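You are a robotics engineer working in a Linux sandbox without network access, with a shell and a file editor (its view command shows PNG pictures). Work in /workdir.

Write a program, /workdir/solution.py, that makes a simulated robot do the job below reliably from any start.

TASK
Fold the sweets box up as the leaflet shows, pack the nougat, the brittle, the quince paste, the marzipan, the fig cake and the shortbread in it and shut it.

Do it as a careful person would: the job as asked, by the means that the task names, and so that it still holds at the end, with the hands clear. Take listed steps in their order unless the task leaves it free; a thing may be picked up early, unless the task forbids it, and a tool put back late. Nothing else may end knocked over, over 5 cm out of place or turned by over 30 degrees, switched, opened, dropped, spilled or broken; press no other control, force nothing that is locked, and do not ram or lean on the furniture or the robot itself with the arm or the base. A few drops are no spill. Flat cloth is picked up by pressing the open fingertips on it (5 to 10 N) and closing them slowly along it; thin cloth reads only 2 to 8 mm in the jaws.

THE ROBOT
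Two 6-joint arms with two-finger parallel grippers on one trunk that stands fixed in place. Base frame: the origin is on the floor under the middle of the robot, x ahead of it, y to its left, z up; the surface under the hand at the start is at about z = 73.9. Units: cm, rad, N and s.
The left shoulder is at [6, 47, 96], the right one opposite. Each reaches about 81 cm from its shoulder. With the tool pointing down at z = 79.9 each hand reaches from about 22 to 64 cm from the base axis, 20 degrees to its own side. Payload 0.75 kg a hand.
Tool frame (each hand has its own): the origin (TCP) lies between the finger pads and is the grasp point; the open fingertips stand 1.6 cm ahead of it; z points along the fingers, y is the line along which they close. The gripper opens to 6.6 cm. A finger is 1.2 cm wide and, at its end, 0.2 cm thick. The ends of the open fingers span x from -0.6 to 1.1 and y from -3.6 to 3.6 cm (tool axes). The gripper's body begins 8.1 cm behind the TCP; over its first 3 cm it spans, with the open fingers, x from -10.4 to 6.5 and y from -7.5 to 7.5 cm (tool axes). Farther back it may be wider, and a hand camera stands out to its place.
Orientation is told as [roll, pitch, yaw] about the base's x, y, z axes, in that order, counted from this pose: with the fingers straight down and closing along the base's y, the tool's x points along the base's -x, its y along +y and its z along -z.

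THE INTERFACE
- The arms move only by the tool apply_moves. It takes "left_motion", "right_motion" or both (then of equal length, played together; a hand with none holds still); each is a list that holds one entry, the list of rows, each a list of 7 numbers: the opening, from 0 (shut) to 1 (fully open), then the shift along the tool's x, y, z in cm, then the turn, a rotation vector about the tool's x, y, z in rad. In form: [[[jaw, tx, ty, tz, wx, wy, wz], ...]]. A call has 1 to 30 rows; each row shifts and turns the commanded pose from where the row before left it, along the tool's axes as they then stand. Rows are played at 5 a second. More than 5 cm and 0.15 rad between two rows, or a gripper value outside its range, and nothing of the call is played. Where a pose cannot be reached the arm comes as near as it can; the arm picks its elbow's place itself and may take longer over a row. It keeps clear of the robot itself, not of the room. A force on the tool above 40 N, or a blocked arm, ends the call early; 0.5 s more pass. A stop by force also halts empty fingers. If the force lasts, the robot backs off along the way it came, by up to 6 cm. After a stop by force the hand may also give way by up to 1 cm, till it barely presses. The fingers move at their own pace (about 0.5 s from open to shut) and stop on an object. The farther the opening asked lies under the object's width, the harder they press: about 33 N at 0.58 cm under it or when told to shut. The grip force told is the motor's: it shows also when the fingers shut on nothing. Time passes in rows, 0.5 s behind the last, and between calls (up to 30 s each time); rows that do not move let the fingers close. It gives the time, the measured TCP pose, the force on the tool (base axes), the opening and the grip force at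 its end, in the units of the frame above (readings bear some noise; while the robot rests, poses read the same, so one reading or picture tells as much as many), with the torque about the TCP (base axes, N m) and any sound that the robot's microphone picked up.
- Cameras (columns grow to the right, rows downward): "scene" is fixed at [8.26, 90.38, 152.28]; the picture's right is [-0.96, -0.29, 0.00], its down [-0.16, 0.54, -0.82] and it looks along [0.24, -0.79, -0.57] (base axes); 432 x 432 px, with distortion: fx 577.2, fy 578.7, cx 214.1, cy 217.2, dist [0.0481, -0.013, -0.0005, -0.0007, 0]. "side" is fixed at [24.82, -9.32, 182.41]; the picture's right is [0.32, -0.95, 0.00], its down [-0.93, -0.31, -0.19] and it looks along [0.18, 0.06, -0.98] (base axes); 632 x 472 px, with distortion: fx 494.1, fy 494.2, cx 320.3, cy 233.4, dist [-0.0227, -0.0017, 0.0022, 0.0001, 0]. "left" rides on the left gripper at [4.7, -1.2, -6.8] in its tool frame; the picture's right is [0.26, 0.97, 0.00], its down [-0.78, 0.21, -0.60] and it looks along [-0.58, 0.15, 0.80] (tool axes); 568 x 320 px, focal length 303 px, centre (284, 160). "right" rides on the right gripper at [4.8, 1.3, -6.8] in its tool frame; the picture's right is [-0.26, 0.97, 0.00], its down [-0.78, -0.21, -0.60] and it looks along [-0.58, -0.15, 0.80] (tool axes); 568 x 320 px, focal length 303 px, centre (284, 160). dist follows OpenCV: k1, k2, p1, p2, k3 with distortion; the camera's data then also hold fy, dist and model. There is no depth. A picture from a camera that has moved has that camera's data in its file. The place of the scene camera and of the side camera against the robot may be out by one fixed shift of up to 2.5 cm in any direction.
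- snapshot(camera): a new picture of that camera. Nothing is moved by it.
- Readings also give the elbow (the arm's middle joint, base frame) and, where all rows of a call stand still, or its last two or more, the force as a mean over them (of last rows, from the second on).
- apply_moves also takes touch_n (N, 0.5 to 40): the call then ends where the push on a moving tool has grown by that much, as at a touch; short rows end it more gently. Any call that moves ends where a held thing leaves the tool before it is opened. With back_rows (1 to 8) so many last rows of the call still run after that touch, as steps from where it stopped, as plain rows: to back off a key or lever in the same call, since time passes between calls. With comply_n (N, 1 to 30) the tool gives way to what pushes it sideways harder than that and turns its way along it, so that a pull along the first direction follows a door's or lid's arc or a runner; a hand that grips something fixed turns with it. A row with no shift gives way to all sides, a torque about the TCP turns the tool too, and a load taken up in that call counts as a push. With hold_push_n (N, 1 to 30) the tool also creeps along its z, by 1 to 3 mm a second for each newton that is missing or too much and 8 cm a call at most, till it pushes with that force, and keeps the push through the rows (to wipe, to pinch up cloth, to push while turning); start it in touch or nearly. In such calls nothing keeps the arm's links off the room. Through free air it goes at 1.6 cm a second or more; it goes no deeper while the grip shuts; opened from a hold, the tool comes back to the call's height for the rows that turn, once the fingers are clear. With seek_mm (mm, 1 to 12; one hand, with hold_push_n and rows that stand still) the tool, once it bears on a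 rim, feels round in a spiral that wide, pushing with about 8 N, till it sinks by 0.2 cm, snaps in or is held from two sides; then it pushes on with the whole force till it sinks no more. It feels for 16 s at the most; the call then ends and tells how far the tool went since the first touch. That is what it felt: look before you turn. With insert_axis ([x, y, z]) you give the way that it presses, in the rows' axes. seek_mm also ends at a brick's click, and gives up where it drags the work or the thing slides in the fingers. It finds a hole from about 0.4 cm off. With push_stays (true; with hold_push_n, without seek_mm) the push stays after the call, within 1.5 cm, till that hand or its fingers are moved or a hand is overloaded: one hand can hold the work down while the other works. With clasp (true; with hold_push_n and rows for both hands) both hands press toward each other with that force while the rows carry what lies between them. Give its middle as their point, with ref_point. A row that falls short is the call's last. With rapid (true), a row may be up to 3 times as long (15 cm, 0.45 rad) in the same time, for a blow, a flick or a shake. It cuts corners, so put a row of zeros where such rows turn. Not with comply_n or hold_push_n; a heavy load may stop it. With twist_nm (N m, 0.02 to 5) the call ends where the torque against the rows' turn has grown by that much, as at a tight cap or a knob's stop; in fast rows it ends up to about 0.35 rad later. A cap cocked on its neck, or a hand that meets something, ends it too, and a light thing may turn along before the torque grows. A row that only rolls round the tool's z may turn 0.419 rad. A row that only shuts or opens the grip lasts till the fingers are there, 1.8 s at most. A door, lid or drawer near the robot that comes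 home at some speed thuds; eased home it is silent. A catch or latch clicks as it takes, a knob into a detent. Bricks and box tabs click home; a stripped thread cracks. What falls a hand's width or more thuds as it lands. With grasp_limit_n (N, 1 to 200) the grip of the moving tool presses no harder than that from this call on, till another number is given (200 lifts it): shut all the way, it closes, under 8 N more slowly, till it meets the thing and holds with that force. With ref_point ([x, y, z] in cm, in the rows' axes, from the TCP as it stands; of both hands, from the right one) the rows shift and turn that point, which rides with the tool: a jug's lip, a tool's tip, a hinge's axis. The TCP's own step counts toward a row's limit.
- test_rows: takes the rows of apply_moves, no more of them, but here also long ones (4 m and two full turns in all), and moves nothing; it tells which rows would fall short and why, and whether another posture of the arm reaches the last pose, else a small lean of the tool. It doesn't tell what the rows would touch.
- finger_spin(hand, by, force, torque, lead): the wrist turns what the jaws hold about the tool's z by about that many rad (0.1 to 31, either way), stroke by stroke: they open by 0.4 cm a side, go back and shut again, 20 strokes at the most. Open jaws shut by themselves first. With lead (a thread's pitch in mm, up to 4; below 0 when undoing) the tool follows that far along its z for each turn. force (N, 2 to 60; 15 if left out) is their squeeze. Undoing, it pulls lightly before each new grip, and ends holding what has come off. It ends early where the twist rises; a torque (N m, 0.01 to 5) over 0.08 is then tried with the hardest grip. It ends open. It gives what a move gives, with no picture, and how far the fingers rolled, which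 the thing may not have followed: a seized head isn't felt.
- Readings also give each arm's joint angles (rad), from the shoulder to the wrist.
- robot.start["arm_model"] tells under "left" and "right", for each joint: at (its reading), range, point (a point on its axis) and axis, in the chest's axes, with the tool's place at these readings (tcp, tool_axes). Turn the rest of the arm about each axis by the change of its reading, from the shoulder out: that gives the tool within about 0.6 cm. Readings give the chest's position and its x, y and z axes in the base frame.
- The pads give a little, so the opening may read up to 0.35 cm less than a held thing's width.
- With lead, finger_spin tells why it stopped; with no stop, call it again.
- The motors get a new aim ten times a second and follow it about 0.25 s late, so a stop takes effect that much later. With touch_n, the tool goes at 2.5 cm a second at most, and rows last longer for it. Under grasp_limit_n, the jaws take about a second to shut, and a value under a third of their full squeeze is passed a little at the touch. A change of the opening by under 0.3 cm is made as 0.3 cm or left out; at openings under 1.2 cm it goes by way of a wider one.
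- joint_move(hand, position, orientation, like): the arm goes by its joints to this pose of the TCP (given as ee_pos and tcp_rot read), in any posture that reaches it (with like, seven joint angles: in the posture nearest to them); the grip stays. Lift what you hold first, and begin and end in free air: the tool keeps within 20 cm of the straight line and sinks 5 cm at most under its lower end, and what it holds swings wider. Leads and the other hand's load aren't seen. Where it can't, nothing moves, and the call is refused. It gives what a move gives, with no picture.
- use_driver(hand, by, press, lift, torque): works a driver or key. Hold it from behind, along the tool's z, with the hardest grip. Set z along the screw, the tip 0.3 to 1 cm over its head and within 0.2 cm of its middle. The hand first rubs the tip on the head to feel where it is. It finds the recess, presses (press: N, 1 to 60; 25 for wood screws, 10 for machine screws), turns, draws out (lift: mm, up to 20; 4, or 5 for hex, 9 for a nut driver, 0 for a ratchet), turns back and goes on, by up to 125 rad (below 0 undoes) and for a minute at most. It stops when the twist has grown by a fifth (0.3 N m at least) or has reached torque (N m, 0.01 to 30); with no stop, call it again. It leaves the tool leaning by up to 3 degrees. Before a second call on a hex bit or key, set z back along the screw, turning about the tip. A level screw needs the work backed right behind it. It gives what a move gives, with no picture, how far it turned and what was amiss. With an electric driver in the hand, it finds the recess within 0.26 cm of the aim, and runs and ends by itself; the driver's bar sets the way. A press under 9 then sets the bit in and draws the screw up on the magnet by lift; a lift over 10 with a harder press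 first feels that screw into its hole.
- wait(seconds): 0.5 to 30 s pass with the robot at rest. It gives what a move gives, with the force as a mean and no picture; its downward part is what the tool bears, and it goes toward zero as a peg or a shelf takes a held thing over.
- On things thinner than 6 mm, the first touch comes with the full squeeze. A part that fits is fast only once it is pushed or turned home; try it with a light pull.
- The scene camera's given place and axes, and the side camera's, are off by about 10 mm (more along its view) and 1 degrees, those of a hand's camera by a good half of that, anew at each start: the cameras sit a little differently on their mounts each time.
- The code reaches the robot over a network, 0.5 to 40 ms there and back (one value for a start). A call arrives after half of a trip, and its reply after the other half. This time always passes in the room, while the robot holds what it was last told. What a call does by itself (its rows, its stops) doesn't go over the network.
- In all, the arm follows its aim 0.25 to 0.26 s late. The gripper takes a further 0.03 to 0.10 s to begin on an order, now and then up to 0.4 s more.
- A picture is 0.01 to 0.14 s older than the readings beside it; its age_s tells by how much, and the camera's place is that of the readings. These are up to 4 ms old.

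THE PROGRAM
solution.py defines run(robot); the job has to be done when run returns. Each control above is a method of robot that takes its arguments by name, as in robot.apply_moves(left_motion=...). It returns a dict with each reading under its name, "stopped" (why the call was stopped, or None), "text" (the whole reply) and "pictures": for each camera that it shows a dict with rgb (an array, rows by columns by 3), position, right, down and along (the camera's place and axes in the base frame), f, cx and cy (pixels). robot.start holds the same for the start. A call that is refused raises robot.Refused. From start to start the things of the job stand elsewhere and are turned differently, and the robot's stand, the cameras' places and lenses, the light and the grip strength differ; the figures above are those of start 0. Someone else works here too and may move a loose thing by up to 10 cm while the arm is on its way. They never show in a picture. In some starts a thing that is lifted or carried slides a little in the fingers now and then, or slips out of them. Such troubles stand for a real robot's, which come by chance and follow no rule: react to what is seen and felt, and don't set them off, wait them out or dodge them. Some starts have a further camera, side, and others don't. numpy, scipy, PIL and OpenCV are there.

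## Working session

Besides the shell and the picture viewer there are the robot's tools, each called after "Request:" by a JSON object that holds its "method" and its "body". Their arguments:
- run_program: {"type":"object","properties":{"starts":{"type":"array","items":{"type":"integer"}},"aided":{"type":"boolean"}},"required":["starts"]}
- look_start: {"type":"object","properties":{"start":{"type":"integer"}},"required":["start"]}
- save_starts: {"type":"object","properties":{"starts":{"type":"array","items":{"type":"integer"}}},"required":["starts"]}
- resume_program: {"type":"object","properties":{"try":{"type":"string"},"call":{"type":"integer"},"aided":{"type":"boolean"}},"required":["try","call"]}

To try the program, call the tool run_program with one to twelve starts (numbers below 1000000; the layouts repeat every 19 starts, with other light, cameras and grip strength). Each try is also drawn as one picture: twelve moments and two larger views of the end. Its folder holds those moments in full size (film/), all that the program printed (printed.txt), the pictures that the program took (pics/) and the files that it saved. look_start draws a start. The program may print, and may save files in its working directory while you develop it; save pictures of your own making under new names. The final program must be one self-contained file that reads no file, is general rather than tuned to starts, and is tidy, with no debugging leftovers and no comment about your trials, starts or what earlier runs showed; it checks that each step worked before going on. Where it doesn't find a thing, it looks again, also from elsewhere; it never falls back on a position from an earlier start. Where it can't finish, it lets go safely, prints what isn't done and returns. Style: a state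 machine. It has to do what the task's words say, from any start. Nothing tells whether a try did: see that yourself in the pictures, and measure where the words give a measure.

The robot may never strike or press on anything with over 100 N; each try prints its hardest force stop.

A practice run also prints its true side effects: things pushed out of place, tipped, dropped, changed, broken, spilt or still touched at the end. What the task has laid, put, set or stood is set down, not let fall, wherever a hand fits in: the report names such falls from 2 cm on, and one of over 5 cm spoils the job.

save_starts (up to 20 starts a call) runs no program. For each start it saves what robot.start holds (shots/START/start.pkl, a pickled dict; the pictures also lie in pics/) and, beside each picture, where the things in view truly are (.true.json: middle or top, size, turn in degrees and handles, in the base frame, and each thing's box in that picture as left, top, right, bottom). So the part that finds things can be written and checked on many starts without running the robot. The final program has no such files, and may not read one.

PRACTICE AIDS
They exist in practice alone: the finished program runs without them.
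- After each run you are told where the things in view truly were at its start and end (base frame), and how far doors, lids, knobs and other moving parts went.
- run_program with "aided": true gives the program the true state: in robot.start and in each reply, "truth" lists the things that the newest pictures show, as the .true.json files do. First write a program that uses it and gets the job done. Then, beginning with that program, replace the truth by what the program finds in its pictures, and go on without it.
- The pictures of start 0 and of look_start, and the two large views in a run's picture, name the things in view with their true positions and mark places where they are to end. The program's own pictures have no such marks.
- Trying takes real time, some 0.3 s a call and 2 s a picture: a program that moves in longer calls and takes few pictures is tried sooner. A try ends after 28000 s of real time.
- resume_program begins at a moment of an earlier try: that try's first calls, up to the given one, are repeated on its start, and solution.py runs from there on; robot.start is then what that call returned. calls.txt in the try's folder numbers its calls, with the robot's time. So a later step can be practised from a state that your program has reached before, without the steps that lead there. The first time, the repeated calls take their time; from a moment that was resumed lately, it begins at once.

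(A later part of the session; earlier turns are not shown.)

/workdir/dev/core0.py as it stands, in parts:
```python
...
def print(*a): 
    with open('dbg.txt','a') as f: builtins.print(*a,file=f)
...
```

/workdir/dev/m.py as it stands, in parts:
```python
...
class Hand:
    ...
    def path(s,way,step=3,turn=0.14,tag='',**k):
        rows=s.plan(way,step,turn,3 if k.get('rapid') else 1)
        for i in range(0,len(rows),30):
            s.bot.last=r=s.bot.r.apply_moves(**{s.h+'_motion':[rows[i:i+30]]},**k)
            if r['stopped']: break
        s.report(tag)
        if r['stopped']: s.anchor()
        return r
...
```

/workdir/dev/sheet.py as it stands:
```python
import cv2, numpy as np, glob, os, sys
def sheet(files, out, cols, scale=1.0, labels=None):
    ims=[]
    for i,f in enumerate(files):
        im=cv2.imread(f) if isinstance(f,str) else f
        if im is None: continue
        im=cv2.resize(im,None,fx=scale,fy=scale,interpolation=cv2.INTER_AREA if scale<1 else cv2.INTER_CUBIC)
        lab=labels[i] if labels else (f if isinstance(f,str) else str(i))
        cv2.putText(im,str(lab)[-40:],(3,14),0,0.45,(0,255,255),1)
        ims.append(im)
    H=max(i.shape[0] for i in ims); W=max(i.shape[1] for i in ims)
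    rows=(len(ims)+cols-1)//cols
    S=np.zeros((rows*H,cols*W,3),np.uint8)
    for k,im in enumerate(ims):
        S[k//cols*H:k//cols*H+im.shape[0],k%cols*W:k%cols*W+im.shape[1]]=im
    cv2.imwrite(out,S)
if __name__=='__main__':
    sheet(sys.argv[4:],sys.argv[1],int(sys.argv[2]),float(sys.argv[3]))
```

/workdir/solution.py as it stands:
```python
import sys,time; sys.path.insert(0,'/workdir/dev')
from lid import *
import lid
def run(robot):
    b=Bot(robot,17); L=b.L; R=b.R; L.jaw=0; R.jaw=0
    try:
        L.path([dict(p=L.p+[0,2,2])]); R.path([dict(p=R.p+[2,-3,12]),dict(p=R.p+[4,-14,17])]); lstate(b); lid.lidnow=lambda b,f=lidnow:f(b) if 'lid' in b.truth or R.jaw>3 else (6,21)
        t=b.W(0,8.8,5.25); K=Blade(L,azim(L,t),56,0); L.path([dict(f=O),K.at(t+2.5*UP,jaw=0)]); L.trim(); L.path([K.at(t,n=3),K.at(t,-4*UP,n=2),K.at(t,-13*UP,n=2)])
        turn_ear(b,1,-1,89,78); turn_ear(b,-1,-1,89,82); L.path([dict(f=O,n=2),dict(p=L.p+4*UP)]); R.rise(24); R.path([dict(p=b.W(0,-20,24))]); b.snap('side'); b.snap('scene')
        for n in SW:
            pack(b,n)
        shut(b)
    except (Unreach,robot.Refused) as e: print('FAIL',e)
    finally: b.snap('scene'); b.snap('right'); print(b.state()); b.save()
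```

```bash
cd /workdir; for r in 060 061 062 063 064 065 071 073 ; do echo "== $r"; cat runs/${r}_start17/solution.py 2>/dev/null | sed -n 4,30p | grep -v 'except\|finally\|try:' | cut -c1-330; cat runs/${r}_start17/printed.txt | cut -c1-260 | head -9; done
```

```text
== 060
    b=Bot(robot,17); b.snap('scene'); b.snap('right')
        lpin(b,4,18,8); b.snap('right'); turn_ear(b,-1,1,88,-18); unpin(b)
        K=enter(b,1,(35,-15),0); rpin(b,-2,-2.5); b.snap('left'); curl(b,K); fork(b); b.R.rise(12)
turn (0.19, -17.1) (0.22, 154.4, 86.6) [43.7, -20.8, 74.1] -175.0 0 rfe=83 rs=80 lfe=81 ls=81 rbe=81
carry [35.4, -15.2, 74.2] 179.0 1 rfe=83 rs=80 lfe=81 ls=87 rbe=81 lbe=77
lifted [('sweets box', [34.8, -14.6, 76.7]), ('inner wall', [34.4, 3.6, 76.6])]
enter [35.5, -15.8, 74.3] -176.0 2 rfe=83 fw=3 wt=2 rs=80 iw=2 lfe=81 ls=81 rbe=81 lbe=77
curl
 (array([-4.3, 13.7,  6.6]), array([-3.,  6.,  1.]), '[35.5, -16.1, 74.0] -176.0 0 rfe=83 fw=54 wt=7 rs=80 iw=6 lfe=81 ls=81 rbe=81 lbe=77')
 (array([-4.1,  8.5,  5.7]), array([-5., 13.,  6.]), '[35.5, -16.1, 74.0] -176.0 0 rfe=150 fw=103 wt=5 rs=72 iw=2 lfe=81 ls=81 rbe=81 lbe=77')
 [35.5, -16.1, 74.0] -176.0 0 rfe=150 fw=49 wt=1 rs=71 iw=1 lfe=81 ls=70 rbe=81 lbe=77
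fork [-4.4  9.3  5.7] [-2. 10.  6.] 4.58 0.0 [35.5, -16.1, 74.0] -176.0 0 rfe=148 fw=104 wt=12 rs=70 iw=8 lfe=81 ls=70 rbe=81 lbe=77 None []
== 061
    b=Bot(robot,17); b.snap('scene'); b.snap('right')
        K=enter(b,-1,(38,-25),0); rpin(b,-2,-2.5); b.snap('left'); curl(b,K); b.R.rise(12); b.snap('right')
        crease(b,b.ang('front wall'),(34,-13),0); rpin(b,-2,-2.5); b.snap('left'); fork(b); b.R.rise(12)
carry [38.1, -25.0, 74.3] -180.0 1 rfe=83 rs=87 lfe=81 ls=81? rbe=81
lifted [('sweets box', [37.6, -25.3, 77.1]), ('inner wall', [37.6, -7.1, 77.1])]
enter [37.9, -25.5, 75.0] 179.0 4 rfe=83 fw=3 wt=2 rs=80 iw=2 lfe=81 ls=81? rbe=81 bw=2
curl [-3.4 11.6  8.8] [-4.  8.  1.] [38.0, -25.5, 74.0] 179.0 0 rfe=86 fw=76 wt=7 rs=79 iw=6 lfe=81? ls=81? rbe=81 lbe=77
curl [38.0, -25.5, 74.0] 179.0 0 rfe=83 fw=35 wt=7? rs=79 iw=1 lfe=81? ls=79 rbe=81 lbe=77
[37.9, -25.7, 74.1] 179.0 0 rfe=83 fw=35? wt=1 rs=79 iw=1 lfe=81? ls=79 rbe=81 lbe=77
Traceback (most recent call last):
== 062
    b=Bot(robot,17); b.snap('scene'); b.snap('right')
        crease(b,b.ang('front wall'),(34,-13),0); rpin(b,-2,-2.5); b.snap('left'); fork(b); b.R.rise(12)
[37.9, -25.7, 74.1] 179.0 0 rbe=81 rs=79 iw=1 lbe=77 ls=79 rfe=83 wt=1
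Traceback (most recent call last):
  File "solution.py", line 6, in run
    crease(b,b.ang('front wall'),(34,-13),0); rpin(b,-2,-2.5); b.snap('left'); fork(b); b.R.rise(12)
    ~~~~~~^^^^^^^^^^^^^^^^^^^^^^^^^^^^^^^^^^
== 063
    b=Bot(robot,17); b.snap('scene'); b.snap('right')
        crease(b,35,(34,-13),0); rpin(b,-2,-2.5); b.snap('left'); fork(b); b.R.rise(12)
FAIL it found no way there; nothing moved
[37.9, -25.7, 74.1] 179.0 0 rbe=81 rs=79 iw=1 lbe=77 ls=79 rfe=83 wt=1
== 064
    b=Bot(robot,17); b.snap('scene'); b.snap('right')
        b.L.go(p=b.L.p+[0,18,3]); crease(b,35,(34,-13),0); rpin(b,-2,-2.5); b.snap('left'); fork(b); b.R.rise(12)
grip 0.24 [37.8, -25.7, 74.1] 179.0 0 rbe=81 rs=79 iw=16 lbe=77? ls=79 rfe=83 wt=14 fw=28 lfe=81
rolled 0.19 [-3. -3.  5.] [37.8, -27.2, 74.1] -179.0 0 rbe=81 rs=79 iw=131 lbe=77? ls=79 rfe=83 wt=9 fw=2 lfe=81
back [37.7, -26.4, 74.4] 178.0 1 rbe=81 rs=79 iw=74 lbe=77? ls=79 rfe=83 wt=2 fw=23 lfe=81
creased [34.0, -13.4, 74.1] 180.0 0 rbe=81 rs=79 iw=74 lbe=77? ls=79 rfe=83 wt=1 fw=22 lfe=81
fork [-3.3 11.6  5.3] [-7. 18. 14.] 4.9 2.1 [34.1, -13.4, 74.0] 180.0 0 rbe=81 rs=79 iw=102 lbe=77? ls=79? rfe=83 wt=4 fw=42 lfe=81 None []
fork [-3.2  8.8  6.9] [-4. 10. 20.] 4.66 1.4 [34.3, -13.7, 74.0] 180.0 0 rbe=81 rs=78 iw=57 lbe=77? ls=79? rfe=87 wt=-2 fw=79 lfe=87 None []
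fork [-3.2  8.1  6.8] [-2.  8. 23.] 4.61 3.9 [34.3, -13.7, 74.0] 180.0 0 rbe=81 rs=78 iw=56 lbe=77? ls=79? rfe=89 wt=-2 fw=86 lfe=88 None []
fork [-3.2  8.4  6.2] [-6. 12. 33.] 4.53 23.4 [34.3, -13.7, 74.0] 180.0 0 rbe=81 rs=78 iw=74 lbe=77? ls=79? rfe=87 fw=80 lfe=87 None []
fork [-3.3  7.7  5.8] [-6. 14. 37.] 4.51 23.2 [34.3, -13.7, 74.0] 180.0 0 rbe=81 rs=78 iw=74 lbe=77? ls=79? rfe=89 fw=89 lfe=89 None []
== 065
    b=Bot(robot,17); b.snap('scene'); b.snap('right')
        b.L.go(p=b.L.p+[0,10,6]); rpin(b,-2,-2.5); b.snap('left'); fork(b); b.R.rise(12)
fork [-2.9  8.1  6.5] [-2.  6.  2.] 6.59 0.1 [34.3, -13.7, 74.0] 180.0 0 iw=76 rfe=87 wt=2 fw=79 rs=78 rbe=81 lfe=86 lbe=77? ls=78? None []
fork [-3.3  8.7  5.6] [2. 0. 2.] 4.19 0.1 [34.3, -13.7, 74.0] 180.0 0 iw=80 rfe=87 wt=2 fw=81 rs=78 rbe=81 lfe=87 lbe=77? ls=78? None []
fork [-3.2  8.5  4.9] [-4.  1. 12.] 3.81 2.9 [34.3, -13.7, 74.0] 180.0 0 iw=94 rfe=96 wt=3 fw=87 rs=79 rbe=81 lfe=99 lbe=77? ls=78? None []
fork [-3.2  8.2  4.9] [-9.  9. 25.] 3.66 0.0 [34.3, -13.7, 74.0] 180.0 0 iw=92 rfe=103 wt=7 fw=92 rs=82 rbe=81 lfe=107 lbe=77? ls=78? None []
fork [-3.2  8.1  4.9] [ 2. -5.  6.] 3.66 0.1 [34.3, -13.7, 74.0] 180.0 0 iw=94 rfe=102 wt=7 fw=92 rs=82 rbe=81 lfe=104 lbe=77? ls=78? stopped in row 4 (left hand): the force on the tool passed its limit at 42 N (the readings are from after the stop); the comma
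fork [-3.1  8.3  4.9] [-0.  1.  1.] 4.45 0.1 [34.6, -14.2, 74.0] 180.0 0 iw=100 rfe=89 wt=4 fw=89 rs=81 rbe=81 lfe=89 lbe=77? ls=78? stopped in row 5 (left hand): the force on the tool passed its limit at 40 N (the readings are from after the stop); the comman
released [34.6, -14.2, 74.0] 180.0 0 iw=77 rfe=84 wt=1 fw=52 rs=80 rbe=81 lfe=82 lbe=77? ls=78?
[34.6, -14.2, 74.1] 180.0 0 iw=76 rfe=83 wt=1 fw=52 rs=80 rbe=81 lfe=82 lbe=77 ls=78?
== 071
    b=Bot(robot,17); b.snap('scene'); b.snap('right'); L=b.L; R=b.R; G=(30.5,-5)
    def look(): b.snap('scene'); b.snap('left'); b.snap('right')
        L.path([dict(p=L.p+[0,16,7])]); R.rise(14)
        tip(b,centre(G,25),25)
        R.path([dict(p=R.p+[8,-12,14])]); look()
        at=front(b,L,z=2); grab(b,L,at); look(); print(L.opening(),b.state())
        lift_part(b,-1,55,122,14)
        slide(b,L,at,centre(G,6),6); look()
        lift_part(b,1,62,122,14)
        slide(b,L,at,centre(G,12),12); look()
        lift_part(b,0,0,115,0)
tipped 1.26 [ 1. -0. 10.] [33.6, -25.4, 83.7] -177.0 73 wt=80 fw=90 iw=100 lfe=90 lbe=88 ls=89 rs=89 bw=73
tip [34.5, -13.7, 74.0] -156.0 0 wt=77 fw=90 iw=102 lfe=90? lbe=80 ls=89 rs=89 bw=21 rbe=81
0.83 [34.5, -13.5, 74.0] -156.0 0 wt=77 fw=90 iw=103 lfe=90? lbe=80 ls=89 rs=89 bw=21 rbe=81 l=9?
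lift -1 ('grip', 0.19, 0.4) ('top', 0.21, 121.3) ('rest', 3.01, 63.8) [34.5, -13.5, 74.0] -156.0 0 wt=77? fw=90? iw=103? lfe=90? lbe=80? ls=89? rs=89? bw=21? rbe=81? l=10? rlw=64?
lift 1 ('grip', 0.19, 0.2) ('top', 0.21, 120.9) ('rest', 2.99, 63.6) [31.8, -14.7, 74.0] -173.0 0 wt=77? fw=90? iw=104? lfe=90? lbe=78? ls=89? rs=89? bw=21? rbe=81? l=10? rlw=64? lf=-1? llw=64?
lift 0 ('grip', 0.19, -0.3) ('top', 0.21, 113.2) ('rest', 2.99, 59.4) [32.2, -14.5, 74.1] -168.0 0 wt=77? fw=90? iw=104? lfe=90? lbe=79? ls=89? rs=89? bw=21? rbe=81? l=11? rlw=64? lf=59? llw=64?
[32.2, -14.5, 74.1] -168.0 0 wt=77 fw=90 iw=104 lfe=90? lbe=79 ls=89 rs=89 bw=21? rbe=81? l=11 rlw=64? lf=59 llw=64?
== 073
    b=Bot(robot,17); L=b.L; R=b.R; G=(30.5,-5); L.jaw=0
    def look(): b.snap('scene'); b.snap('right')
        R.path([dict(p=R.p+[0,-3,12])]); look(); at=front(b,L,z=2)
        slide(b,L,at,centre(G,11),11); look()
        press_part(b,1,79,11,r=2.8,top=139)
        slide(b,L,at,centre(G,20),20); look()
        press_part(b,-1,79,11,r=2.8,top=139)
        slide(b,L,at,centre(G,14),14); look()
        lid_up(b,87); look()
        raise_lid(b)
        release(b,L,3,7.5); click(b); shut(b)
press 1 ('grip', 0.19, 3, 3.06, 78.6) ('over', 0.19, 5, 1.96, 137.3) ('press', 0.72, 16, 0.77, 162.0) ('held', 0.74, 16, 0.76, 162.2) ('rest', 2.5, -3, 11.88, 93.3)
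press -1 ('grip', 0.19, 3, 2.91, 78.4) ('over', 0.19, 13, 1.83, 139.4) ('press', 0.72, 26, 0.64, 163.5) ('held', 0.74, 27, 0.64, 163.6) ('rest', 2.5, -3, 11.99, 92.9)
l [0.  9.9 2.3] [-0.  4.  4.] r [-0.  -8.5 25.2] [-3. -5. -1.] [ 33.1 -14.9] bw=-0? l=49 rlw=93? llw=93 lf=51 wt=72 
l [-0.   9.7  2.3] [-2.  2.  4.] r [ -0.  -27.1  26. ] [ 1.  1. -2.] [ 33.1 -14.7] bw=-0? l=49? rlw=93? llw=93? lf=81 wt=72 
l [-0.   9.7  2.3] [0. 2. 4.] r [ 0.1 -7.8 18.3] [ 4. -0. -2.] [ 33.1 -14.7] bw=-0? l=76 rlw=93 llw=93 lf=81 wt=72 []
l [0.8 2.1 3. ] [ 1. -2.  6.] r [  1.4 -16.8  18.4] [ 2.  0. -3.] [30.5 -6. ] bw=-0? l=53 rlw=93? llw=93 lf=81 wt=47 []
l [0.7 2.7 2.3] [ 1. -4.  8.] r [  1.4 -16.9  18.4] [ 3. -0. -2.] [30.4 -5.9] bw=-0? l=52 rlw=93? llw=93 lf=81 wt=44 []
l [0.6 3.2 1.8] [-0. -4. 14.] r [  1.8 -16.9  18.4] [ 2. -1. -2.] [30.3 -5.9] bw=-0? l=52 rlw=93? llw=93 lf=81 wt=42 []
l [-0.1  7.5  4.4] [-1.  2.  2.] r [-2.  -6.6 17.3] [-3. -3.  2.] [30.9 -0.9] bw=-0? l=68 rlw=93 llw=93 lf=81 wt=52 []
```

```bash
cd /workdir; for r in 079 080 081 082 083 084 085 086 090; do echo "== $r"; cat runs/${r}_start17/solution.py 2>/dev/null | sed -n 4,30p | grep -v 'except\|finally\|try:' | cut -c1-300; cat runs/${r}_start17/printed.txt | cut -c1-230 | head -$([ $r = 090 ] && echo 24 || echo 7); done
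```

```text
== 079
    b=Bot(robot,17); L=b.L; R=b.R; G=(30.5,-5); L.jaw=0; R.jaw=0
    def look(): b.snap('scene'); b.snap('right')
        look(); L.path([dict(p=L.p+[0,15,8])]); tip(b,centre(G,25),25)
        R.path([dict(p=R.p+[8,-8,14])]); look(); at=front(b,L,z=2); grab(b,L,at); look(); be=lidnow(b); print(be,b.state())
        lift_part(b,-1,55,122,14,be=be); slide(b,L,at,centre(G,6),6); look()
        lift_part(b,1,62,122,14,be=be); slide(b,L,at,centre(G,12),12); look()
        press_part(b,0,0,0,be=be); look()
        press_part(b,1,64,11)
        slide(b,L,at,centre(G,20),20); look()
        press_part(b,-1,64,11)
        slide(b,L,at,centre(G,14),14); look()
        release(b,L,3,7.5); lstate(b); L.path([dict(p=L.p+[0,4,4],jaw=0)])
        t=b.W(0,0,.3); K=Blade(L,azim(L,t),30,0); L.jump(**K.at(t+9*UP)); L.path([K.at(t+3*UP)]); L.trim(); L.path([K.at(t,n=3),K.at(t,-8*UP,n=2)])
        lid_up(b,92); L.path([K.at(t,n=2),K.at(t+9*UP)]); shut(b)
tipped 0.93 [0. 0. 5.] [34.2, -20.1, 85.0] 180.0 78 wt=74 fw=90 iw=106 lfe=90 lbe=88 ls=88 rs=89 bw=66
tip [34.6, -14.3, 74.0] -156.0 0 wt=73 fw=90 iw=106 lfe=90? lbe=78 ls=88 rs=89 bw=20 rbe=81
(21, 9) [34.6, -14.1, 74.1] -156.0 0 wt=73 fw=90 iw=107 lfe=90? lbe=78 ls=88 rs=89 bw=20 rbe=81
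lift -1 ('grip', 0.19, 0.2) ('top', 0.21, 121.3) ('rest', 2.99, 64.8) [34.7, -14.1, 74.0] -156.0 0 wt=73? fw=90? iw=107? lfe=90? lbe=78? ls=88? rs=89? bw=20? rbe=81? rlw=65? lf=-1? l=12?
FAIL jump right [ 51.59 -45.35  86.56] 0.55 [-13.53  66.14  36.4   43.57 126.43 150.92]
[32.2, -14.4, 74.1] -172.0 0 wt=73 fw=90 iw=107 lfe=90? lbe=78 ls=88 rs=89 bw=20? rbe=81? rlw=65? lf=-1 l=12
== 080
    b=Bot(robot,17); L=b.L; R=b.R; G=(30.5,-5); L.jaw=0; be=(20,10)
    def look(): b.snap('scene'); b.snap('right')
        look(); click(b); L.path([dict(p=L.p+[0,3,6])]); look(); at=front(b,L,z=2); grab(b,L,at); slide(b,L,at,centre(G,14),14); look(); print(b.state())
        lift_part(b,-1,76,126,14,be=be); lift_part(b,1,80,128,14,be=be); look()
        press_part(b,0,0,0,be=be); look()
        press_part(b,1,64,9.5); look()
        press_part(b,-1,64,11); look()
        release(b,L,3,7.5); lstate(b); L.path([dict(p=L.p+[0,4,4],jaw=0)])
        t=b.W(0,0,.3); K=Blade(L,azim(L,t),30,0); L.jump(**K.at(t+9*UP)); L.path([K.at(t+3*UP)]); L.trim(); L.path([K.at(t,n=3),K.at(t,-8*UP,n=2)])
        lid_up(b,92); L.path([K.at(t,n=2),K.at(t+9*UP)]); shut(b)
l [-1.   8.7  5.3] [-1.  2. 14.] r [ 3.8 -0.6 26.2] [ 1.  1. -2.] [ 34.6 -14.3] 24 be=21 la=9 wt=73 rbe=81 lbe=78 []
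l [-1.1  8.7  5.2] [ 2. -5. 21.] r [ 3.8 -0.6 26.2] [ 1.  1. -1.] [ 34.6 -14.3] 24 be=21 la=9 wt=77 rbe=81 lbe=78 []
l [-1.1  8.7  5.2] [ 1. -4. 29.] r [ 3.8 -0.7 26.3] [ 1.  2. -1.] [ 34.6 -14.2] 24 be=21 la=9 wt=83 rbe=81 lbe=78 []
[33.3, -14.3, 74.1] -164.0 0 wt=84 fw=90 ls=89 iw=96 lbe=78 rs=89 rbe=81 bw=18
lift -1 ('grip', 0.19, 0.2) ('top', 0.3, 118.2) ('rest', 3.01, 62.7) [33.4, -14.2, 74.1] -165.0 0 wt=80? fw=90? ls=89? iw=101? lbe=78? rs=89? rbe=81? bw=18? rlw=63? lf=1? l=1?
lift 1 ('grip', 0.0, 1.6) ('top', 0.0, 1.4) ('rest', 3.01, 1.4) [32.6, -14.4, 74.0] -167.0 0 wt=79? fw=90? ls=89? iw=101? lbe=78? rs=89? rbe=81? bw=18? rlw=63? lf=1? l=1? llw=1?
FAIL missed
== 081
    b=Bot(robot,17); L=b.L; R=b.R; G=(30.5,-5); L.jaw=0
    def look(): b.snap('scene'); b.snap('side'); b.snap('right')
        R.path([dict(jaw=5),dict(p=R.p+[0,-3,0])]); R.path([dict(p=R.p+[0,-3,12])]); look(); release(b,L,3,7.5); L.path([dict(p=L.p+[0,4,4],jaw=0)])
        t=b.W(0,1,.3); K=Blade(L,azim(L,t),30,0)
        def pin(): L.jump(**K.at(t+9*UP)); L.path([K.at(t+3*UP)]); L.trim(); L.path([K.at(t,n=3),K.at(t,-12*UP,n=2)]); look()
        pin(); print(lidnow(b)); lift_part(b,1,84,130,14.5,r=1.9); look(); print(lidnow(b))
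        press_part(b,0,0,0,be=lidnow(b)); look()
        press_part(b,1,63,9.5); look()
        press_part(b,-1,63,11); look()
        lid_up(b,92); L.path([K.at(t,n=2),K.at(t+9*UP)]); look(); click(b); shut(b)
(15.671725504841211, 0.0)
FAIL jump right [ 53.08 -47.61  81.57] 0.57 [-21.15  69.99  45.22  56.04 116.49 139.97]
[32.6, -14.4, 74.0] -167.0 0 iw=101 fw=90 wt=78 lfe=90? ls=89 rs=89 lf=1 lbe=78 rbe=81 bw=15
== 082
def run(robot):
    b=Bot(robot,17); L=b.L; R=b.R; L.jaw=0
        lstate(b); R.path([dict(jaw=0)]); K,t=thumb(b,5.5,11.2,64)
        for i in range(2): L.path([dict(jaw=1.3,n=4)])
        fstate(b); release(b,L,3,7.5); fstate(b); R.path([K.at(t,n=3),K.at(t+4*UP-2*b.B[:,1])]); R.rise(26); lstate(b)
        click(b); shut(b)
l [-0.   9.7  2.3] [-1.  4.  4.] r [ -0.  -27.1  26. ] [ 1. -0. -3.] [ 33.1 -14.7] 14 be=7 la=22 lf=81 wt=72 rbe=82 lbe=78 
FAIL it found no way there; nothing moved
[33.1, -14.7, 74.0] -166.0 0 iw=108 wt=72 fw=90 ls=88 rs=88 lf=81 lbe=78 rbe=82
== 083
def run(robot):
    b=Bot(robot,17); L=b.L; R=b.R; L.jaw=0
        lstate(b); R.path([dict(jaw=0)]); K,t=thumb(b,8,11.2,58)
        for i in range(2): L.path([dict(jaw=1.3,n=4)])
        fstate(b); release(b,L,3,7.5); fstate(b); R.path([K.at(t,n=3),K.at(t+4*UP-2*b.B[:,1])]); R.rise(26); lstate(b)
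        click(b); shut(b)
l [-0.   9.7  2.3] [-1.  4.  4.] r [ -0.  -27.1  26. ] [ 1. -0. -3.] [ 33.1 -14.7] 14 be=7 la=22 lf=81 wt=72 rbe=82 lbe=78 
l [0.1 9.7 2.3] [-1.  1.  4.] r [ 8.7 10.8  5.6] [ 1. -5.  8.] 0.85 fw=90 wt=72 iw=108 rs=88 ls=88 []
l [0.1 9.7 2.3] [-2. -0.  4.] r [ 8.6 10.4  5.1] [ 3.  1. 16.] 0.83 fw=90 wt=72 iw=108 rs=88 ls=88 []
l [0.1 9.7 2.2] [-5.  2. -1.] r [ 8.6 10.3  5. ] [ 5.  4. 28.] 0.85 fw=90 wt=72 iw=108 rs=88 ls=88 []
l [0.1 9.7 2.3] [ 1. -3.  3.] r [ 8.5 10.4  5. ] [-1. -0. -1.] 0.86 fw=90 wt=74 iw=106 rs=89 ls=88 ['stopped in row 3 (right hand): the arm was blocked (hand on the other arm); the ']
l [-0.1  9.8  2.3] [-1.  5.  0.] r [ 8.6 10.4  5. ] [-1. -1. -0.] 1.26 fw=90 wt=74 iw=105 rs=89 ls=88 
l [ 0.  10.   6.7] [ 0. -1. -3.] r [ 8.6 10.4  5. ] [-2. -1.  0.] 2.96 fw=90 wt=74 iw=105 rs=89 ls=88 
== 084
def run(robot):
    b=Bot(robot,17); L=b.L; R=b.R; L.jaw=0; R.jaw=0
        L.path([dict(p=L.p+2*UP)]); R.path([dict(p=R.p+[3,-12,3])]); lstate(b); shut(b)
l [-0.2  8.7  5. ] [ 3. -5.  1.] r [ 4.7 -1.5 27. ] [ 6.  4. -1.] [ 32.9 -14. ] 17 be=21 la=9 wt=89 rbe=82 lbe=78 
l [-0.2  6.   3.7] [-1.  6. 27.] r [ 4.7 -5.7 27.1] [ 4.  2. -0.] [31.6 -9.9] 16 be=21 la=9 wt=94 rbe=81 lbe=78 
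l [0.1 3.9 2.2] [ 1.  0. 19.] r [ -0.7 -11.8   4.5] [2. 0. 0.] [30.9 -7.3] 18 be=21 la=9 wt=95 rbe=81 lbe=77 []
FAIL box moved
[30.9, -7.3, 74.0] -162.0 0 wt=95 fw=90 iw=86 ls=90 rs=90 rbe=81 lbe=77 lfe=90
== 085
def run(robot):
    b=Bot(robot,17); L=b.L; R=b.R; L.jaw=0; R.jaw=0
        L.path([dict(p=L.p+[0,2,2])]); R.path([dict(p=R.p+[2,-3,12]),dict(p=R.p+[4,-14,17])]); lstate(b); lid.lidnow=lambda b,f=lidnow:f(b) if 'lid' in b.truth else (6,21); shut(b)
l [-0.7 11.5  9.5] [ 2. -4. -4.] r [ 5.7 -4.1 28. ] [ 3.  1. -2.] [ 33.4 -15.2] 18 be=21 la=9 wt=89 rbe=82 lbe=78 
l [-0.3 10.4  3.7] [-2.  5.  1.] r [ 5.6 -4.1 28.2] [ 2.  1. -1.] [ 33.4 -15.2] 18 be=6 la=21 wt=89 rbe=82 lbe=78 
l [-0.3 10.2  3.2] [-5. 14.  6.] r [ -0.9 -14.6   4.8] [  8. -18.  -1.] [ 34.2 -14.2] 23 be=49 la=34 rlw=93 wt=79 rbe=82 lbe=80 []
l [-0.3 10.   3.2] [-2.  4. -0.] r [-0.7 -7.4  6.4] [ 2. -2. -2.] [ 33.7 -14.4] 20 be=90 la=64 rlw=93 llw=93 lf=81 wt=73 rbe=90 lbe=90 []
l [-0.2 10.   3.2] [-2.  3.  1.] r [-0.7 -8.1  6.2] [0. 1. 0.] [ 33.7 -14.4] 20 be=89 la=65 rlw=93 llw=93 lf=81 wt=73 rbe=90? lbe=90? []
l [-0.2  8.9  5.3] [-0.  1.  5.] r [-0.6 -8.2  6.2] [ 1. -0. -0.] [ 33.7 -14.4] 20 be=90 la=64 rlw=93 llw=93 lf=81 wt=73 rbe=90? lbe=90? 
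l [-0.2  8.9  5.3] [-1.  1.  6.] r [-0.6 -8.1  6. ] [-3. -2.  2.] [ 33.7 -14.4] 20 be=90 la=69 rlw=93 llw=93 lf=83 wt=73 rbe=90? lbe=90? []
== 086
def run(robot):
    b=Bot(robot,17); L=b.L; R=b.R; L.jaw=0; R.jaw=0
        L.path([dict(p=L.p+[0,2,2])]); R.path([dict(p=R.p+[2,-3,12]),dict(p=R.p+[4,-14,17])]); lstate(b); lid.lidnow=lambda b,f=lidnow:f(b) if 'lid' in b.truth or R.jaw>3 else (6,21); shut(b)
l [-0.7 11.5  9.6] [ 2. -4. -4.] r [ 5.7 -4.1 28.1] [ 3.  1. -2.] [ 33.4 -15.2] 18 be=21 la=9 wt=89 rbe=82 lbe=78 
l [ 0.1 10.4  1.1] [-1.  4.  2.] r [ 5.6 -4.1 28.3] [ 2.  1. -1.] [ 33.4 -15.2] 18 be=6 la=21 wt=89 rbe=82 lbe=78 
l [0.1 9.9 1. ] [-0.  3.  3.] r [  0.1 -15.    2. ] [ 2. -3.  2.] [ 33.3 -14.8] 19 be=23 la=51 llw=93 wt=89 rbe=82 lbe=78 []
l [0.1 9.8 0.6] [-4. 10.  8.] r [  0.2 -14.5   4.9] [  9. -18.  -1.] [ 33.6 -14.2] 21 be=50 la=40 llw=93 wt=80 rbe=82 lbe=80 []
l [0.1 9.7 0.6] [-7. 14. 10.] r [ -1.3 -12.2   6.6] [  4. -23.   6.] [ 34.4 -13.7] 26 be=97 la=45 llw=93? wt=76 rbe=118 lbe=118 []
l [0.  9.9 0.6] [-5. 13.  9.] r [ -1.4 -12.5   6.2] [  6. -19.   4.] [ 34.5 -13.8] 26 be=96 la=45 llw=93? wt=76 rbe=118? lbe=119 []
l [ 0.2 -3.8 17.5] [-2.  5.  0.] r [ -1.2 -15.2   6.7] [-2. -1.  2.] [31.3 -7.6] 24 be=65 la=33 rlw=93 llw=93 lf=92 wt=76 rbe=87 lbe=87 []
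== 090
def run(robot):
    b=Bot(robot,17); L=b.L; R=b.R; L.jaw=0; R.jaw=0
        L.path([dict(p=L.p+[0,2,2])]); R.path([dict(p=R.p+[2,-3,12]),dict(p=R.p+[4,-14,17])]); lstate(b); lid.lidnow=lambda b,f=lidnow:f(b) if 'lid' in b.truth or R.jaw>3 else (6,21)
        t=b.W(0,8.8,5.25); K=Blade(L,azim(L,t),56,0); L.path([dict(f=O),K.at(t+2.5*UP,jaw=0)]); L.trim(); L.path([K.at(t,n=3),K.at(t,-4*UP,n=2),K.at(t,-13*UP,n=2)])
        turn_ear(b,1,-1,89,78); turn_ear(b,-1,-1,89,82); L.path([dict(f=O,n=2),dict(p=L.p+4*UP)]); R.rise(24); R.path([dict(p=b.W(0,-20,24))]); b.snap('side'); b.snap('scene')
        for n in SW:
            pack(b,n)
        shut(b)
l [-0.7 11.5  9.6] [ 2. -4. -4.] r [ 5.7 -4.1 28.2] [ 3.  1. -2.] [ 33.4 -15.2] 18 be=21 la=9 wt=89 rbe=82 lbe=78 
turn (0.19, 78.4) (0.19, 164.9, 89.2) [33.4, -15.2, 74.0] -162.0 0 wt=89 fw=89 iw=90 rs=89 ls=89 rbe=82? lbe=92 bw=6 llw=93
turn (0.19, 81.7) (0.19, 164.1, 89.1) [33.3, -15.2, 74.1] -162.0 0 wt=89 fw=89 iw=90 rs=90 ls=89 rbe=93 lbe=92? bw=6 llw=93? rlw=93
nougat 39 20 0 3.7 3.9 0 3.7 18 [-2.  8.  3.] [-5.1 -3.5  1.2] 0 [ 33.3 -15.2]
brittle 39 20 0 2.94 3.3 1 2.9 19 [-5.  9.  4.] [-0.2 -4.7  1.2] 0 [ 33.3 -15.2]
quince paste 39 40 0 3.66 3.7 1 3.66 2 [-3.  6.  1.] [ 4.5 -2.7  1.2] 0 [ 33.3 -15.2]
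marzipan 12 10 0 3.47 4.8 0 3.47 2 [-4.  9.  7.] [-0.   4.5  1.2] 0 [ 33.3 -15.2]
fig cake 15 15 0 4.54 3.7 1 4.54 0 [-2.  6.  4.] [5.1 4.9 1.2] 90 [ 33.3 -15.2]
shortbread 12 10 0 3.94 5.1 1 3.94 2 [-2.  4.  3.] [-5.3  4.2  1.2] 0 [ 33.3 -15.2]
l [-0.1  8.7  5.1] [ 0.  2. 19.] r [ -0.  -19.8  23.9] [ 0. -0. -0.] [ 33.3 -15.2] 18 be=6 la=22 rlw=93? llw=93 lf=81 wt=89 rbe=93? lbe=92? 
l [-0.   8.7  5.1] [-0.  0. 17.] r [  0.4 -10.3   5. ] [ 4. -4.  2.] [ 33.3 -15.2] 18 be=91 la=34 rlw=93? llw=93 lf=81? wt=89 rbe=93 lbe=92 []
l [-0.1  8.5  5.1] [ 1.  0. 17.] r [ 0.1 -7.6  6.1] [ 0. -1. -1.] [ 33.3 -15.1] 18 be=90 la=66 rlw=93? llw=93? lf=81 wt=89 rbe=93 lbe=92 []
l [-0.3 13.3  7. ] [ 2. -4. -5.] r [ 0.2 -7.9  6. ] [ 1.  0. -1.] [ 33.1 -14.7] 18 be=90 la=69 rlw=93? llw=93? lf=81 wt=89 rbe=93 lbe=92 []
l [ 0.   8.  10.3] [-3.  6.  2.] r [ 0.3 -7.9  6. ] [ 1. -2.  1.] [ 33.1 -14.7] 18 be=90 la=69 rlw=93? llw=93? lf=99 wt=89 rbe=93 lbe=92 []
l [-0.2  8.4  8.3] [ 0. -0.  2.] r [ 0.2 -7.8  5.7] [-3. -3.  2.] [ 33.1 -14.7] 18 be=89 la=77 rlw=93? llw=93? lf=99 wt=89 rbe=93 lbe=92 []
l [-0.2  8.7  6.1] [0. 0. 2.] r [ 0.2 -7.8  5.1] [-3. -1.  3.] [ 33.1 -14.7] 18 be=89 la=87 rlw=93? llw=93? lf=92 wt=89 rbe=93 lbe=92 []
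l [-0.3 12.   8. ] [ 1. -5. -3.] r [ 0.2 -7.8  5.1] [-3. -2.  3.] [ 33.1 -14.7] 18 be=89 la=87 rlw=93? llw=93? lf=92 wt=89 rbe=93 lbe=92 []
l [-0.2 12.   8.1] [ 2. -5. -4.] r [ 0.2 -7.7  5.1] [-3. -3.  3.] [ 33.1 -14.7] 18 be=89 la=87 rlw=93? llw=93? lf=92 wt=89 rbe=93 lbe=92 []
l [-0.2  7.7  4.7] [ 1. -1.  3.] r [ 0.1 -7.5  5. ] [-2. -1.  0.] [ 33.1 -14.7] 18 be=90 la=91 rlw=93? llw=93 lf=90 wt=89 rbe=93 lbe=93 []
l [-0.3  7.7  4.6] [ 3. -5.  9.] r [ 0.1 -7.5  5. ] [-2. -2.  1.] [ 33.1 -14.7] 18 be=90 la=91 rlw=93? llw=93 lf=90? wt=89 rbe=93 lbe=93 []
l [-0.3  7.7  4.6] [ 3. -8. 16.] r [ 0.1 -7.8  5. ] [-2. -2.  1.] [ 33.  -14.5] 18 be=90 la=91 rlw=93? llw=93 lf=90? wt=89 rbe=95 lbe=93 []
l [-0.3  7.8  4.6] [ 3. -8. 17.] r [-0.1 -9.7 16.9] [ 1.  0. -4.] [ 33.  -14.5] 18 be=90 la=91 rlw=93 llw=93 lf=90? wt=89 rbe=95? lbe=93? 
l [-0.3 13.1 13.4] [ 1. -4. -3.] r [ 0.1 -9.7 17.1] [ 1.  1. -3.] [ 33.  -14.5] 18 be=88 la=90 rlw=93? llw=93 lf=89 wt=89 rbe=91 lbe=91 []
[33.0, -14.5, 74.0] -162.0 0 wt=89 fw=89 iw=90 rs=90? ls=90? rbe=91 lbe=91 bw=87 llw=93 rlw=93 lf=89 l=90
```

View /workdir/runs/090_start17/film.png

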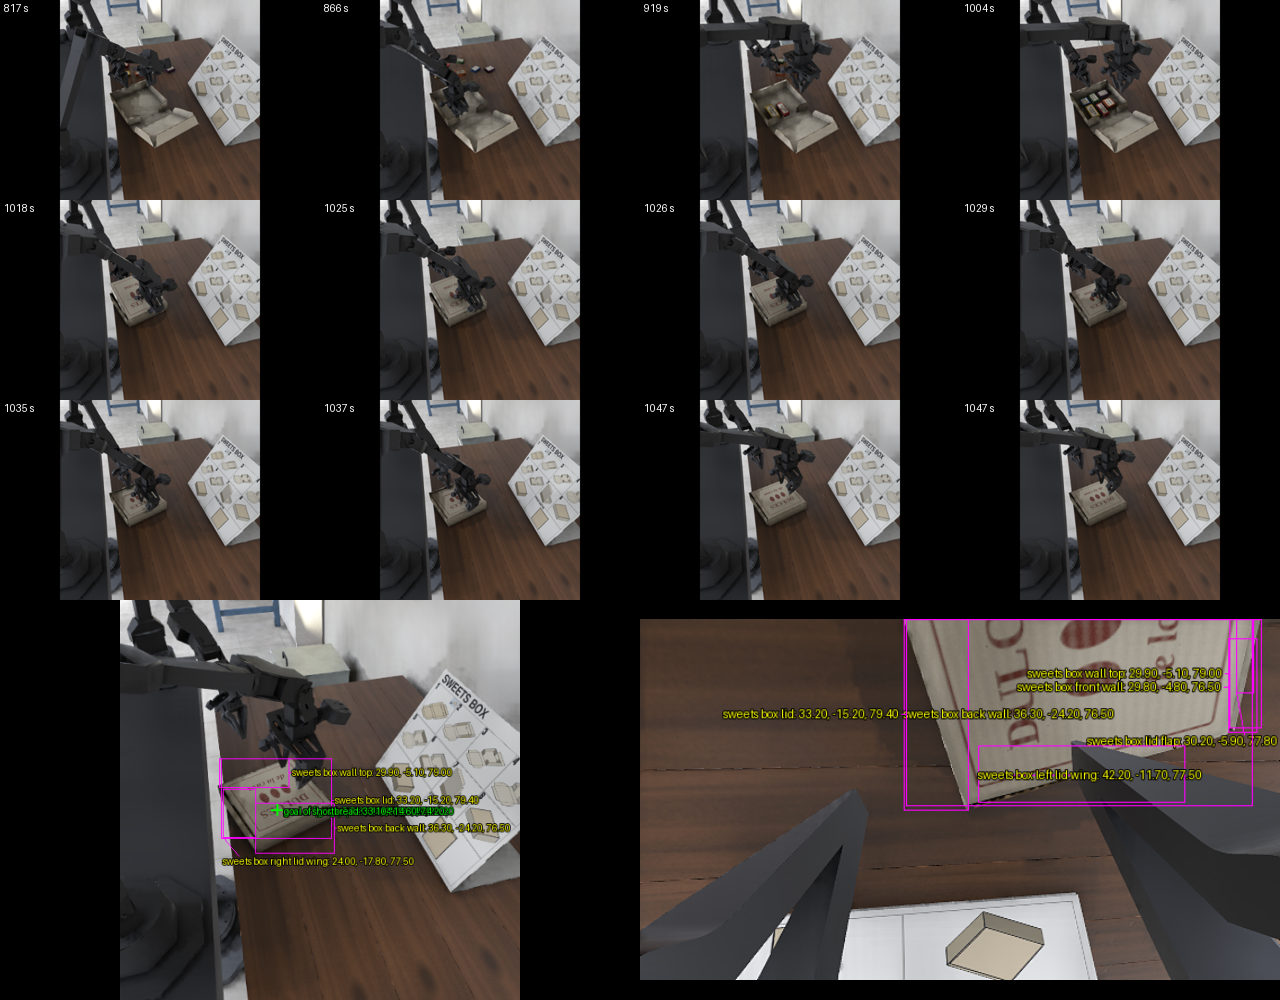

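```bash
cd /workdir; python3 -c "
import pickle,numpy as np
S=pickle.load(open('shots/17/start.pkl','rb'))
print(S.keys())
print({k:(v if k!='rgb' else v.shape) for k,v in S['pictures']['right'].items()})
print(S['arm_model']['right'])
for r in ('005_start17','066_start17','064_start17','071_start17','090_start17'):
    L=pickle.load(open(f'runs/{r}/log.pkl','rb'))['snaps']
    print(r,len(L),[(i,s['cam'][0],s['tag'][:9]) for i,s in enumerate(L) if s['cam'] in('left','right')][:40])
L=pickle.load(open(f'runs/090_start17/log.pkl','rb'))['snaps']
for k,t in L[-2]['truth'].items(): print(k,t)
"; nproc; free -g | head -2; python3 -c "import cv2,scipy,numpy;print(cv2.__version__,scipy.__version__,numpy.__version__)"
```

```text
dict_keys(['stopped', 'text', 'time_s', 'left_ee_pos', 'left_tcp_rot', 'left_force', 'left_torque', 'left_opening', 'left_finger_force', 'left_joint angles', 'left_elbow', 'right_ee_pos', 'right_tcp_rot', 'right_force', 'right_torque', 'right_opening', 'right_finger_force', 'right_joint angles', 'right_elbow', 'chest position', 'chest axes', 'pictures', 'arm_model'])
{'position': array([ 28.31, -11.05, 112.39]), 'right': array([ 0.2492,  0.9683, -0.0136]), 'down': array([ 0.7823, -0.193 ,  0.5922]), 'along': array([ 0.5708, -0.1583, -0.8057]), 'f': 303.4, 'cx': 284.0, 'cy': 160.0, 'age_s': 0.099, 'rgb': (320, 568, 3)}
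{'at': [0.90879, 0.29409, 0.0, 1.1945, -0.00052, 1.66906, 0.90129], 'range': [[-3.05433, 3.05433], [-1.81514, 1.22173], [0.0, 0.0], [0.03491, 3.10669], [-3.05433, 3.05433], [-1.8326, 2.19911], [-3.05433, 3.05433]], 'point': [[6.0, -47.0, -4.8], [6.0, -47.0, 0.0], [6.0, -47.0, 0.0], [14.85, -35.65, 26.99], [27.1, -19.93, 28.63], [33.23, -12.07, 29.45], [33.13, -12.2, 18.98]], 'axis': [[0.0, 0.0, 1.0], [-0.7887, 0.6147, 0.0], [0.0, 0.0, 0.0], [-0.7887, 0.6147, 0.0], [0.6127, 0.7861, 0.0822], [-0.7887, 0.6148, -0.0006], [-0.0094, -0.013, -0.9999]], 'slides': [False, False, False, False, False, False, False], 'tcp': [33.05, -12.32, 9.48], 'tool_axes': [[-0.9999, -0.0065, 0.0086], [-0.0066, 0.9999, -0.0129], [-0.0086, -0.013, -0.9999]]}
005_start17 50 [(0, 'r', 'jaw'), (1, 'r', 'jaw'), (2, 'r', 'jaw'), (3, 'r', 'jaw'), (4, 'r', 'jaw'), (5, 'r', 'jaw'), (6, 'r', 'cal'), (7, 'r', 'cal'), (8, 'r', 'cal'), (9, 'r', 'cal'), (10, 'r', 'cal'), (11, 'r', 'cal'), (12, 'r', 'cal'), (13, 'r', 'cal'), (14, 'r', 'cal'), (15, 'r', 'cal'), (16, 'r', 'cal'), (17, 'r', 'cal'), (18, 'r', 'cal'), (19, 'r', 'cal'), (20, 'r', 'cal'), (21, 'r', 'cal'), (22, 'r', 'cal'), (23, 'r', 'cal'), (24, 'r', 'cal'), (25, 'r', 'cal'), (26, 'r', 'cal'), (27, 'r', 'cal'), (28, 'l', 'jaw'), (29, 'l', 'jaw'), (30, 'l', 'jaw'), (31, 'l', 'jaw'), (32, 'l', 'jaw'), (33, 'l', 'jaw'), (34, 'l', 'cal'), (35, 'l', 'cal'), (36, 'l', 'cal'), (37, 'l', 'cal'), (38, 'l', 'cal'), (39, 'l', 'cal')]
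066_start17 72 [(1, 'r', ''), (3, 'r', ''), (4, 'r', 'right bac'), (5, 'r', 'right bac'), (6, 'r', 'right bac'), (7, 'r', 'right bac'), (8, 'r', 'right sid'), (9, 'r', 'right sid'), (10, 'r', 'right sid'), (11, 'r', 'right sid'), (12, 'r', 'right bac'), (13, 'r', 'right bac'), (14, 'r', 'right sid'), (15, 'r', 'right bac'), (16, 'r', 'right sid'), (17, 'r', 'right bac'), (18, 'r', 'right sid'), (19, 'r', 'right bac'), (20, 'r', 'right sid'), (21, 'r', 'right bac'), (22, 'r', 'right sid'), (23, 'r', 'right bac'), (24, 'r', 'right sid'), (25, 'r', 'right bac'), (26, 'r', 'right sid'), (27, 'r', 'right bac'), (28, 'r', 'right sid'), (29, 'r', 'right bac'), (30, 'r', 'right sid'), (31, 'r', ''), (32, 'r', 'right sid'), (33, 'r', 'right fro'), (34, 'r', 'right fro'), (35, 'r', 'right sid'), (36, 'r', ''), (37, 'r', ''), (38, 'r', ''), (39, 'r', 'left back'), (40, 'r', 'left back'), (41, 'r', 'left back')]
064_start17 23 [(1, 'r', ''), (2, 'r', ''), (3, 'r', ''), (4, 'r', ''), (5, 'r', ''), (6, 'l', ''), (7, 'l', ''), (8, 'r', ''), (9, 'l', ''), (10, 'r', ''), (11, 'l', ''), (12, 'r', ''), (13, 'l', ''), (14, 'r', ''), (15, 'l', ''), (16, 'r', ''), (17, 'l', ''), (18, 'r', ''), (20, 'l', ''), (22, 'r', '')]
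071_start17 28 [(1, 'r', ''), (3, 'r', ''), (6, 'l', ''), (7, 'r', ''), (9, 'l', ''), (10, 'r', ''), (11, 'r', 'right lid'), (12, 'r', 'right lid'), (13, 'r', 'right lid'), (15, 'l', ''), (16, 'r', ''), (17, 'r', 'left lid '), (18, 'r', 'left lid '), (19, 'r', 'left lid '), (21, 'l', ''), (22, 'r', ''), (23, 'r', 'lid flap'), (24, 'r', 'lid flap'), (25, 'r', 'lid flap'), (27, 'r', '')]
090_start17 60 [(2, 'r', 'left back'), (3, 'r', 'left back'), (4, 'r', 'left side'), (5, 'r', ''), (6, 'r', 'right bac'), (7, 'r', 'right bac'), (8, 'r', 'right sid'), (9, 'r', ''), (12, 'l', ''), (13, 'l', ''), (14, 'l', ''), (15, 'l', ''), (16, 'l', ''), (17, 'l', ''), (18, 'l', ''), (19, 'l', ''), (20, 'l', ''), (21, 'l', ''), (22, 'l', ''), (23, 'l', ''), (24, 'l', ''), (25, 'l', ''), (26, 'l', ''), (27, 'l', ''), (28, 'l', ''), (29, 'l', ''), (59, 'r', '')]
sweets box {'name': 'sweets box', 'centre': [33.0, -14.5, 74.0], 'size': [20.3, 20.3, 0.3], 'yaw': -162.0, 'tilt': 0, 'foot_top_z': [73.9, 74.2]}
nougat {'name': 'nougat', 'centre': [29.3, -19.4, 75.1], 'size': [9.0, 3.8, 1.8], 'yaw': -72.0, 'tilt': 0, 'foot_top_z': [74.2, 76.0]}
inside {'name': 'sweets box inside', 'top': [33.1, -14.6, 74.2], 'size': [17.6, 16.6], 'yaw': -162.0}
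brittle {'name': 'brittle', 'centre': [34.2, -19.0, 75.1], 'size': [8.5, 3.0, 1.8], 'yaw': -72.0, 'tilt': 0, 'foot_top_z': [74.2, 76.0]}
quince paste {'name': 'quince paste', 'centre': [38.1, -15.7, 75.1], 'size': [6.0, 4.2, 1.9], 'yaw': -72.0, 'tilt': 0, 'foot_top_z': [74.2, 76.1]}
marzipan {'name': 'marzipan', 'centre': [31.3, -10.4, 75.1], 'size': [6.2, 3.6, 1.9], 'yaw': -71.0, 'tilt': 0, 'foot_top_z': [74.2, 76.1]}
fig cake {'name': 'fig cake', 'centre': [36.3, -8.2, 75.1], 'size': [5.2, 4.4, 1.9], 'yaw': 19.0, 'tilt': 0, 'foot_top_z': [74.2, 76.1]}
shortbread {'name': 'shortbread', 'centre': [26.7, -12.1, 75.1], 'size': [5.0, 4.0, 1.9], 'yaw': -71.0, 'tilt': 0, 'foot_top_z': [74.2, 76.1]}
wall top {'name': 'sweets box wall top', 'centre': [29.9, -5.1, 79.0], 'moves': 'turns', 'axis': [0.95, 0.32, 0.0], 'pivot': [29.8, -4.8, 78.9], 'now': 89.0, 'shut_open': [90.0, 0.0]}
lid flap {'name': 'sweets box lid flap', 'centre': [30.2, -5.9, 77.8], 'handles': [[30.1, -5.8, 76.5]], 'moves': 'turns', 'axis': [-0.95, -0.32, 0.0], 'pivot': [30.2, -6.0, 79.8], 'now': 89.0, 'shut_open': [90.0, 0.0]}
front wall {'name': 'sweets box front wall', 'centre': [29.8, -4.8, 76.5], 'moves': 'turns', 'axis': [0.95, 0.32, 0.0], 'pivot': [29.8, -4.8, 74.0], 'now': 89.4, 'shut_open': [90.0, 0.0]}
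inner wall {'name': 'sweets box inner wall', 'centre': [30.0, -5.5, 76.6], 'handles': [[30.0, -5.5, 74.9]], 'moves': 'turns', 'axis': [0.95, 0.32, 0.0], 'pivot': [30.0, -5.4, 79.0], 'now': 90.1, 'shut_open': [90.0, 0.0]}
back wall {'name': 'sweets box back wall', 'centre': [36.3, -24.2, 76.5], 'moves': 'turns', 'axis': [-0.95, -0.32, 0.0], 'pivot': [36.2, -24.1, 74.0], 'now': 87.3, 'shut_open': [90.0, 0.0]}
lid {'name': 'sweets box lid', 'centre': [33.2, -15.2, 79.4], 'moves': 'turns', 'axis': [-0.95, -0.32, 0.0], 'pivot': [36.3, -24.3, 78.9], 'now': 90.1, 'shut_open': [90.0, 0.0]}
left back ear {'name': 'sweets box left back ear', 'centre': [43.1, -21.4, 76.5], 'handles': [[41.1, -22.1, 75.6]], 'moves': 'turns', 'axis': [-0.01, 0.0, -1.0], 'pivot': [45.8, -20.6, 76.6], 'now': 90.7, 'shut_open': [90.0, 0.0]}
right back ear {'name': 'sweets box right back ear', 'centre': [29.1, -26.1, 76.5], 'handles': [[31.1, -25.4, 76.1]], 'moves': 'turns', 'axis': [0.0, 0.0, 1.0], 'pivot': [26.5, -27.0, 76.6], 'now': 90.7, 'shut_open': [90.0, 0.0]}
2
               total        used        free      shared  buff/cache   available
Mem:               3           0           3           0           0           3
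4.12.0 1.16.1 2.3.5
```

```bash
cd /workdir
python3 - <<'E'
import pickle,sys,cv2,numpy as np
sys.path.insert(0,'dev')
from sheet import sheet
ims=[];labs=[]
for r,ks in (('005_start17',(6,12,35)),('005_start1',(8,20)),('066_start17',(5,7,31,36)),('064_start17',(1,5)),('071_start17',(10,)),('090_start17',(9,12,28))):
    L=pickle.load(open(f'runs/{r}/log.pkl','rb'))['snaps']
    for k in ks: ims.append(L[k]['pic']['rgb'][:,:,::-1]); labs.append(f'{r[:3]} {k}')
sheet(ims,'view/a.png',3,.8,labs)
E
```

```text
(no output)
```

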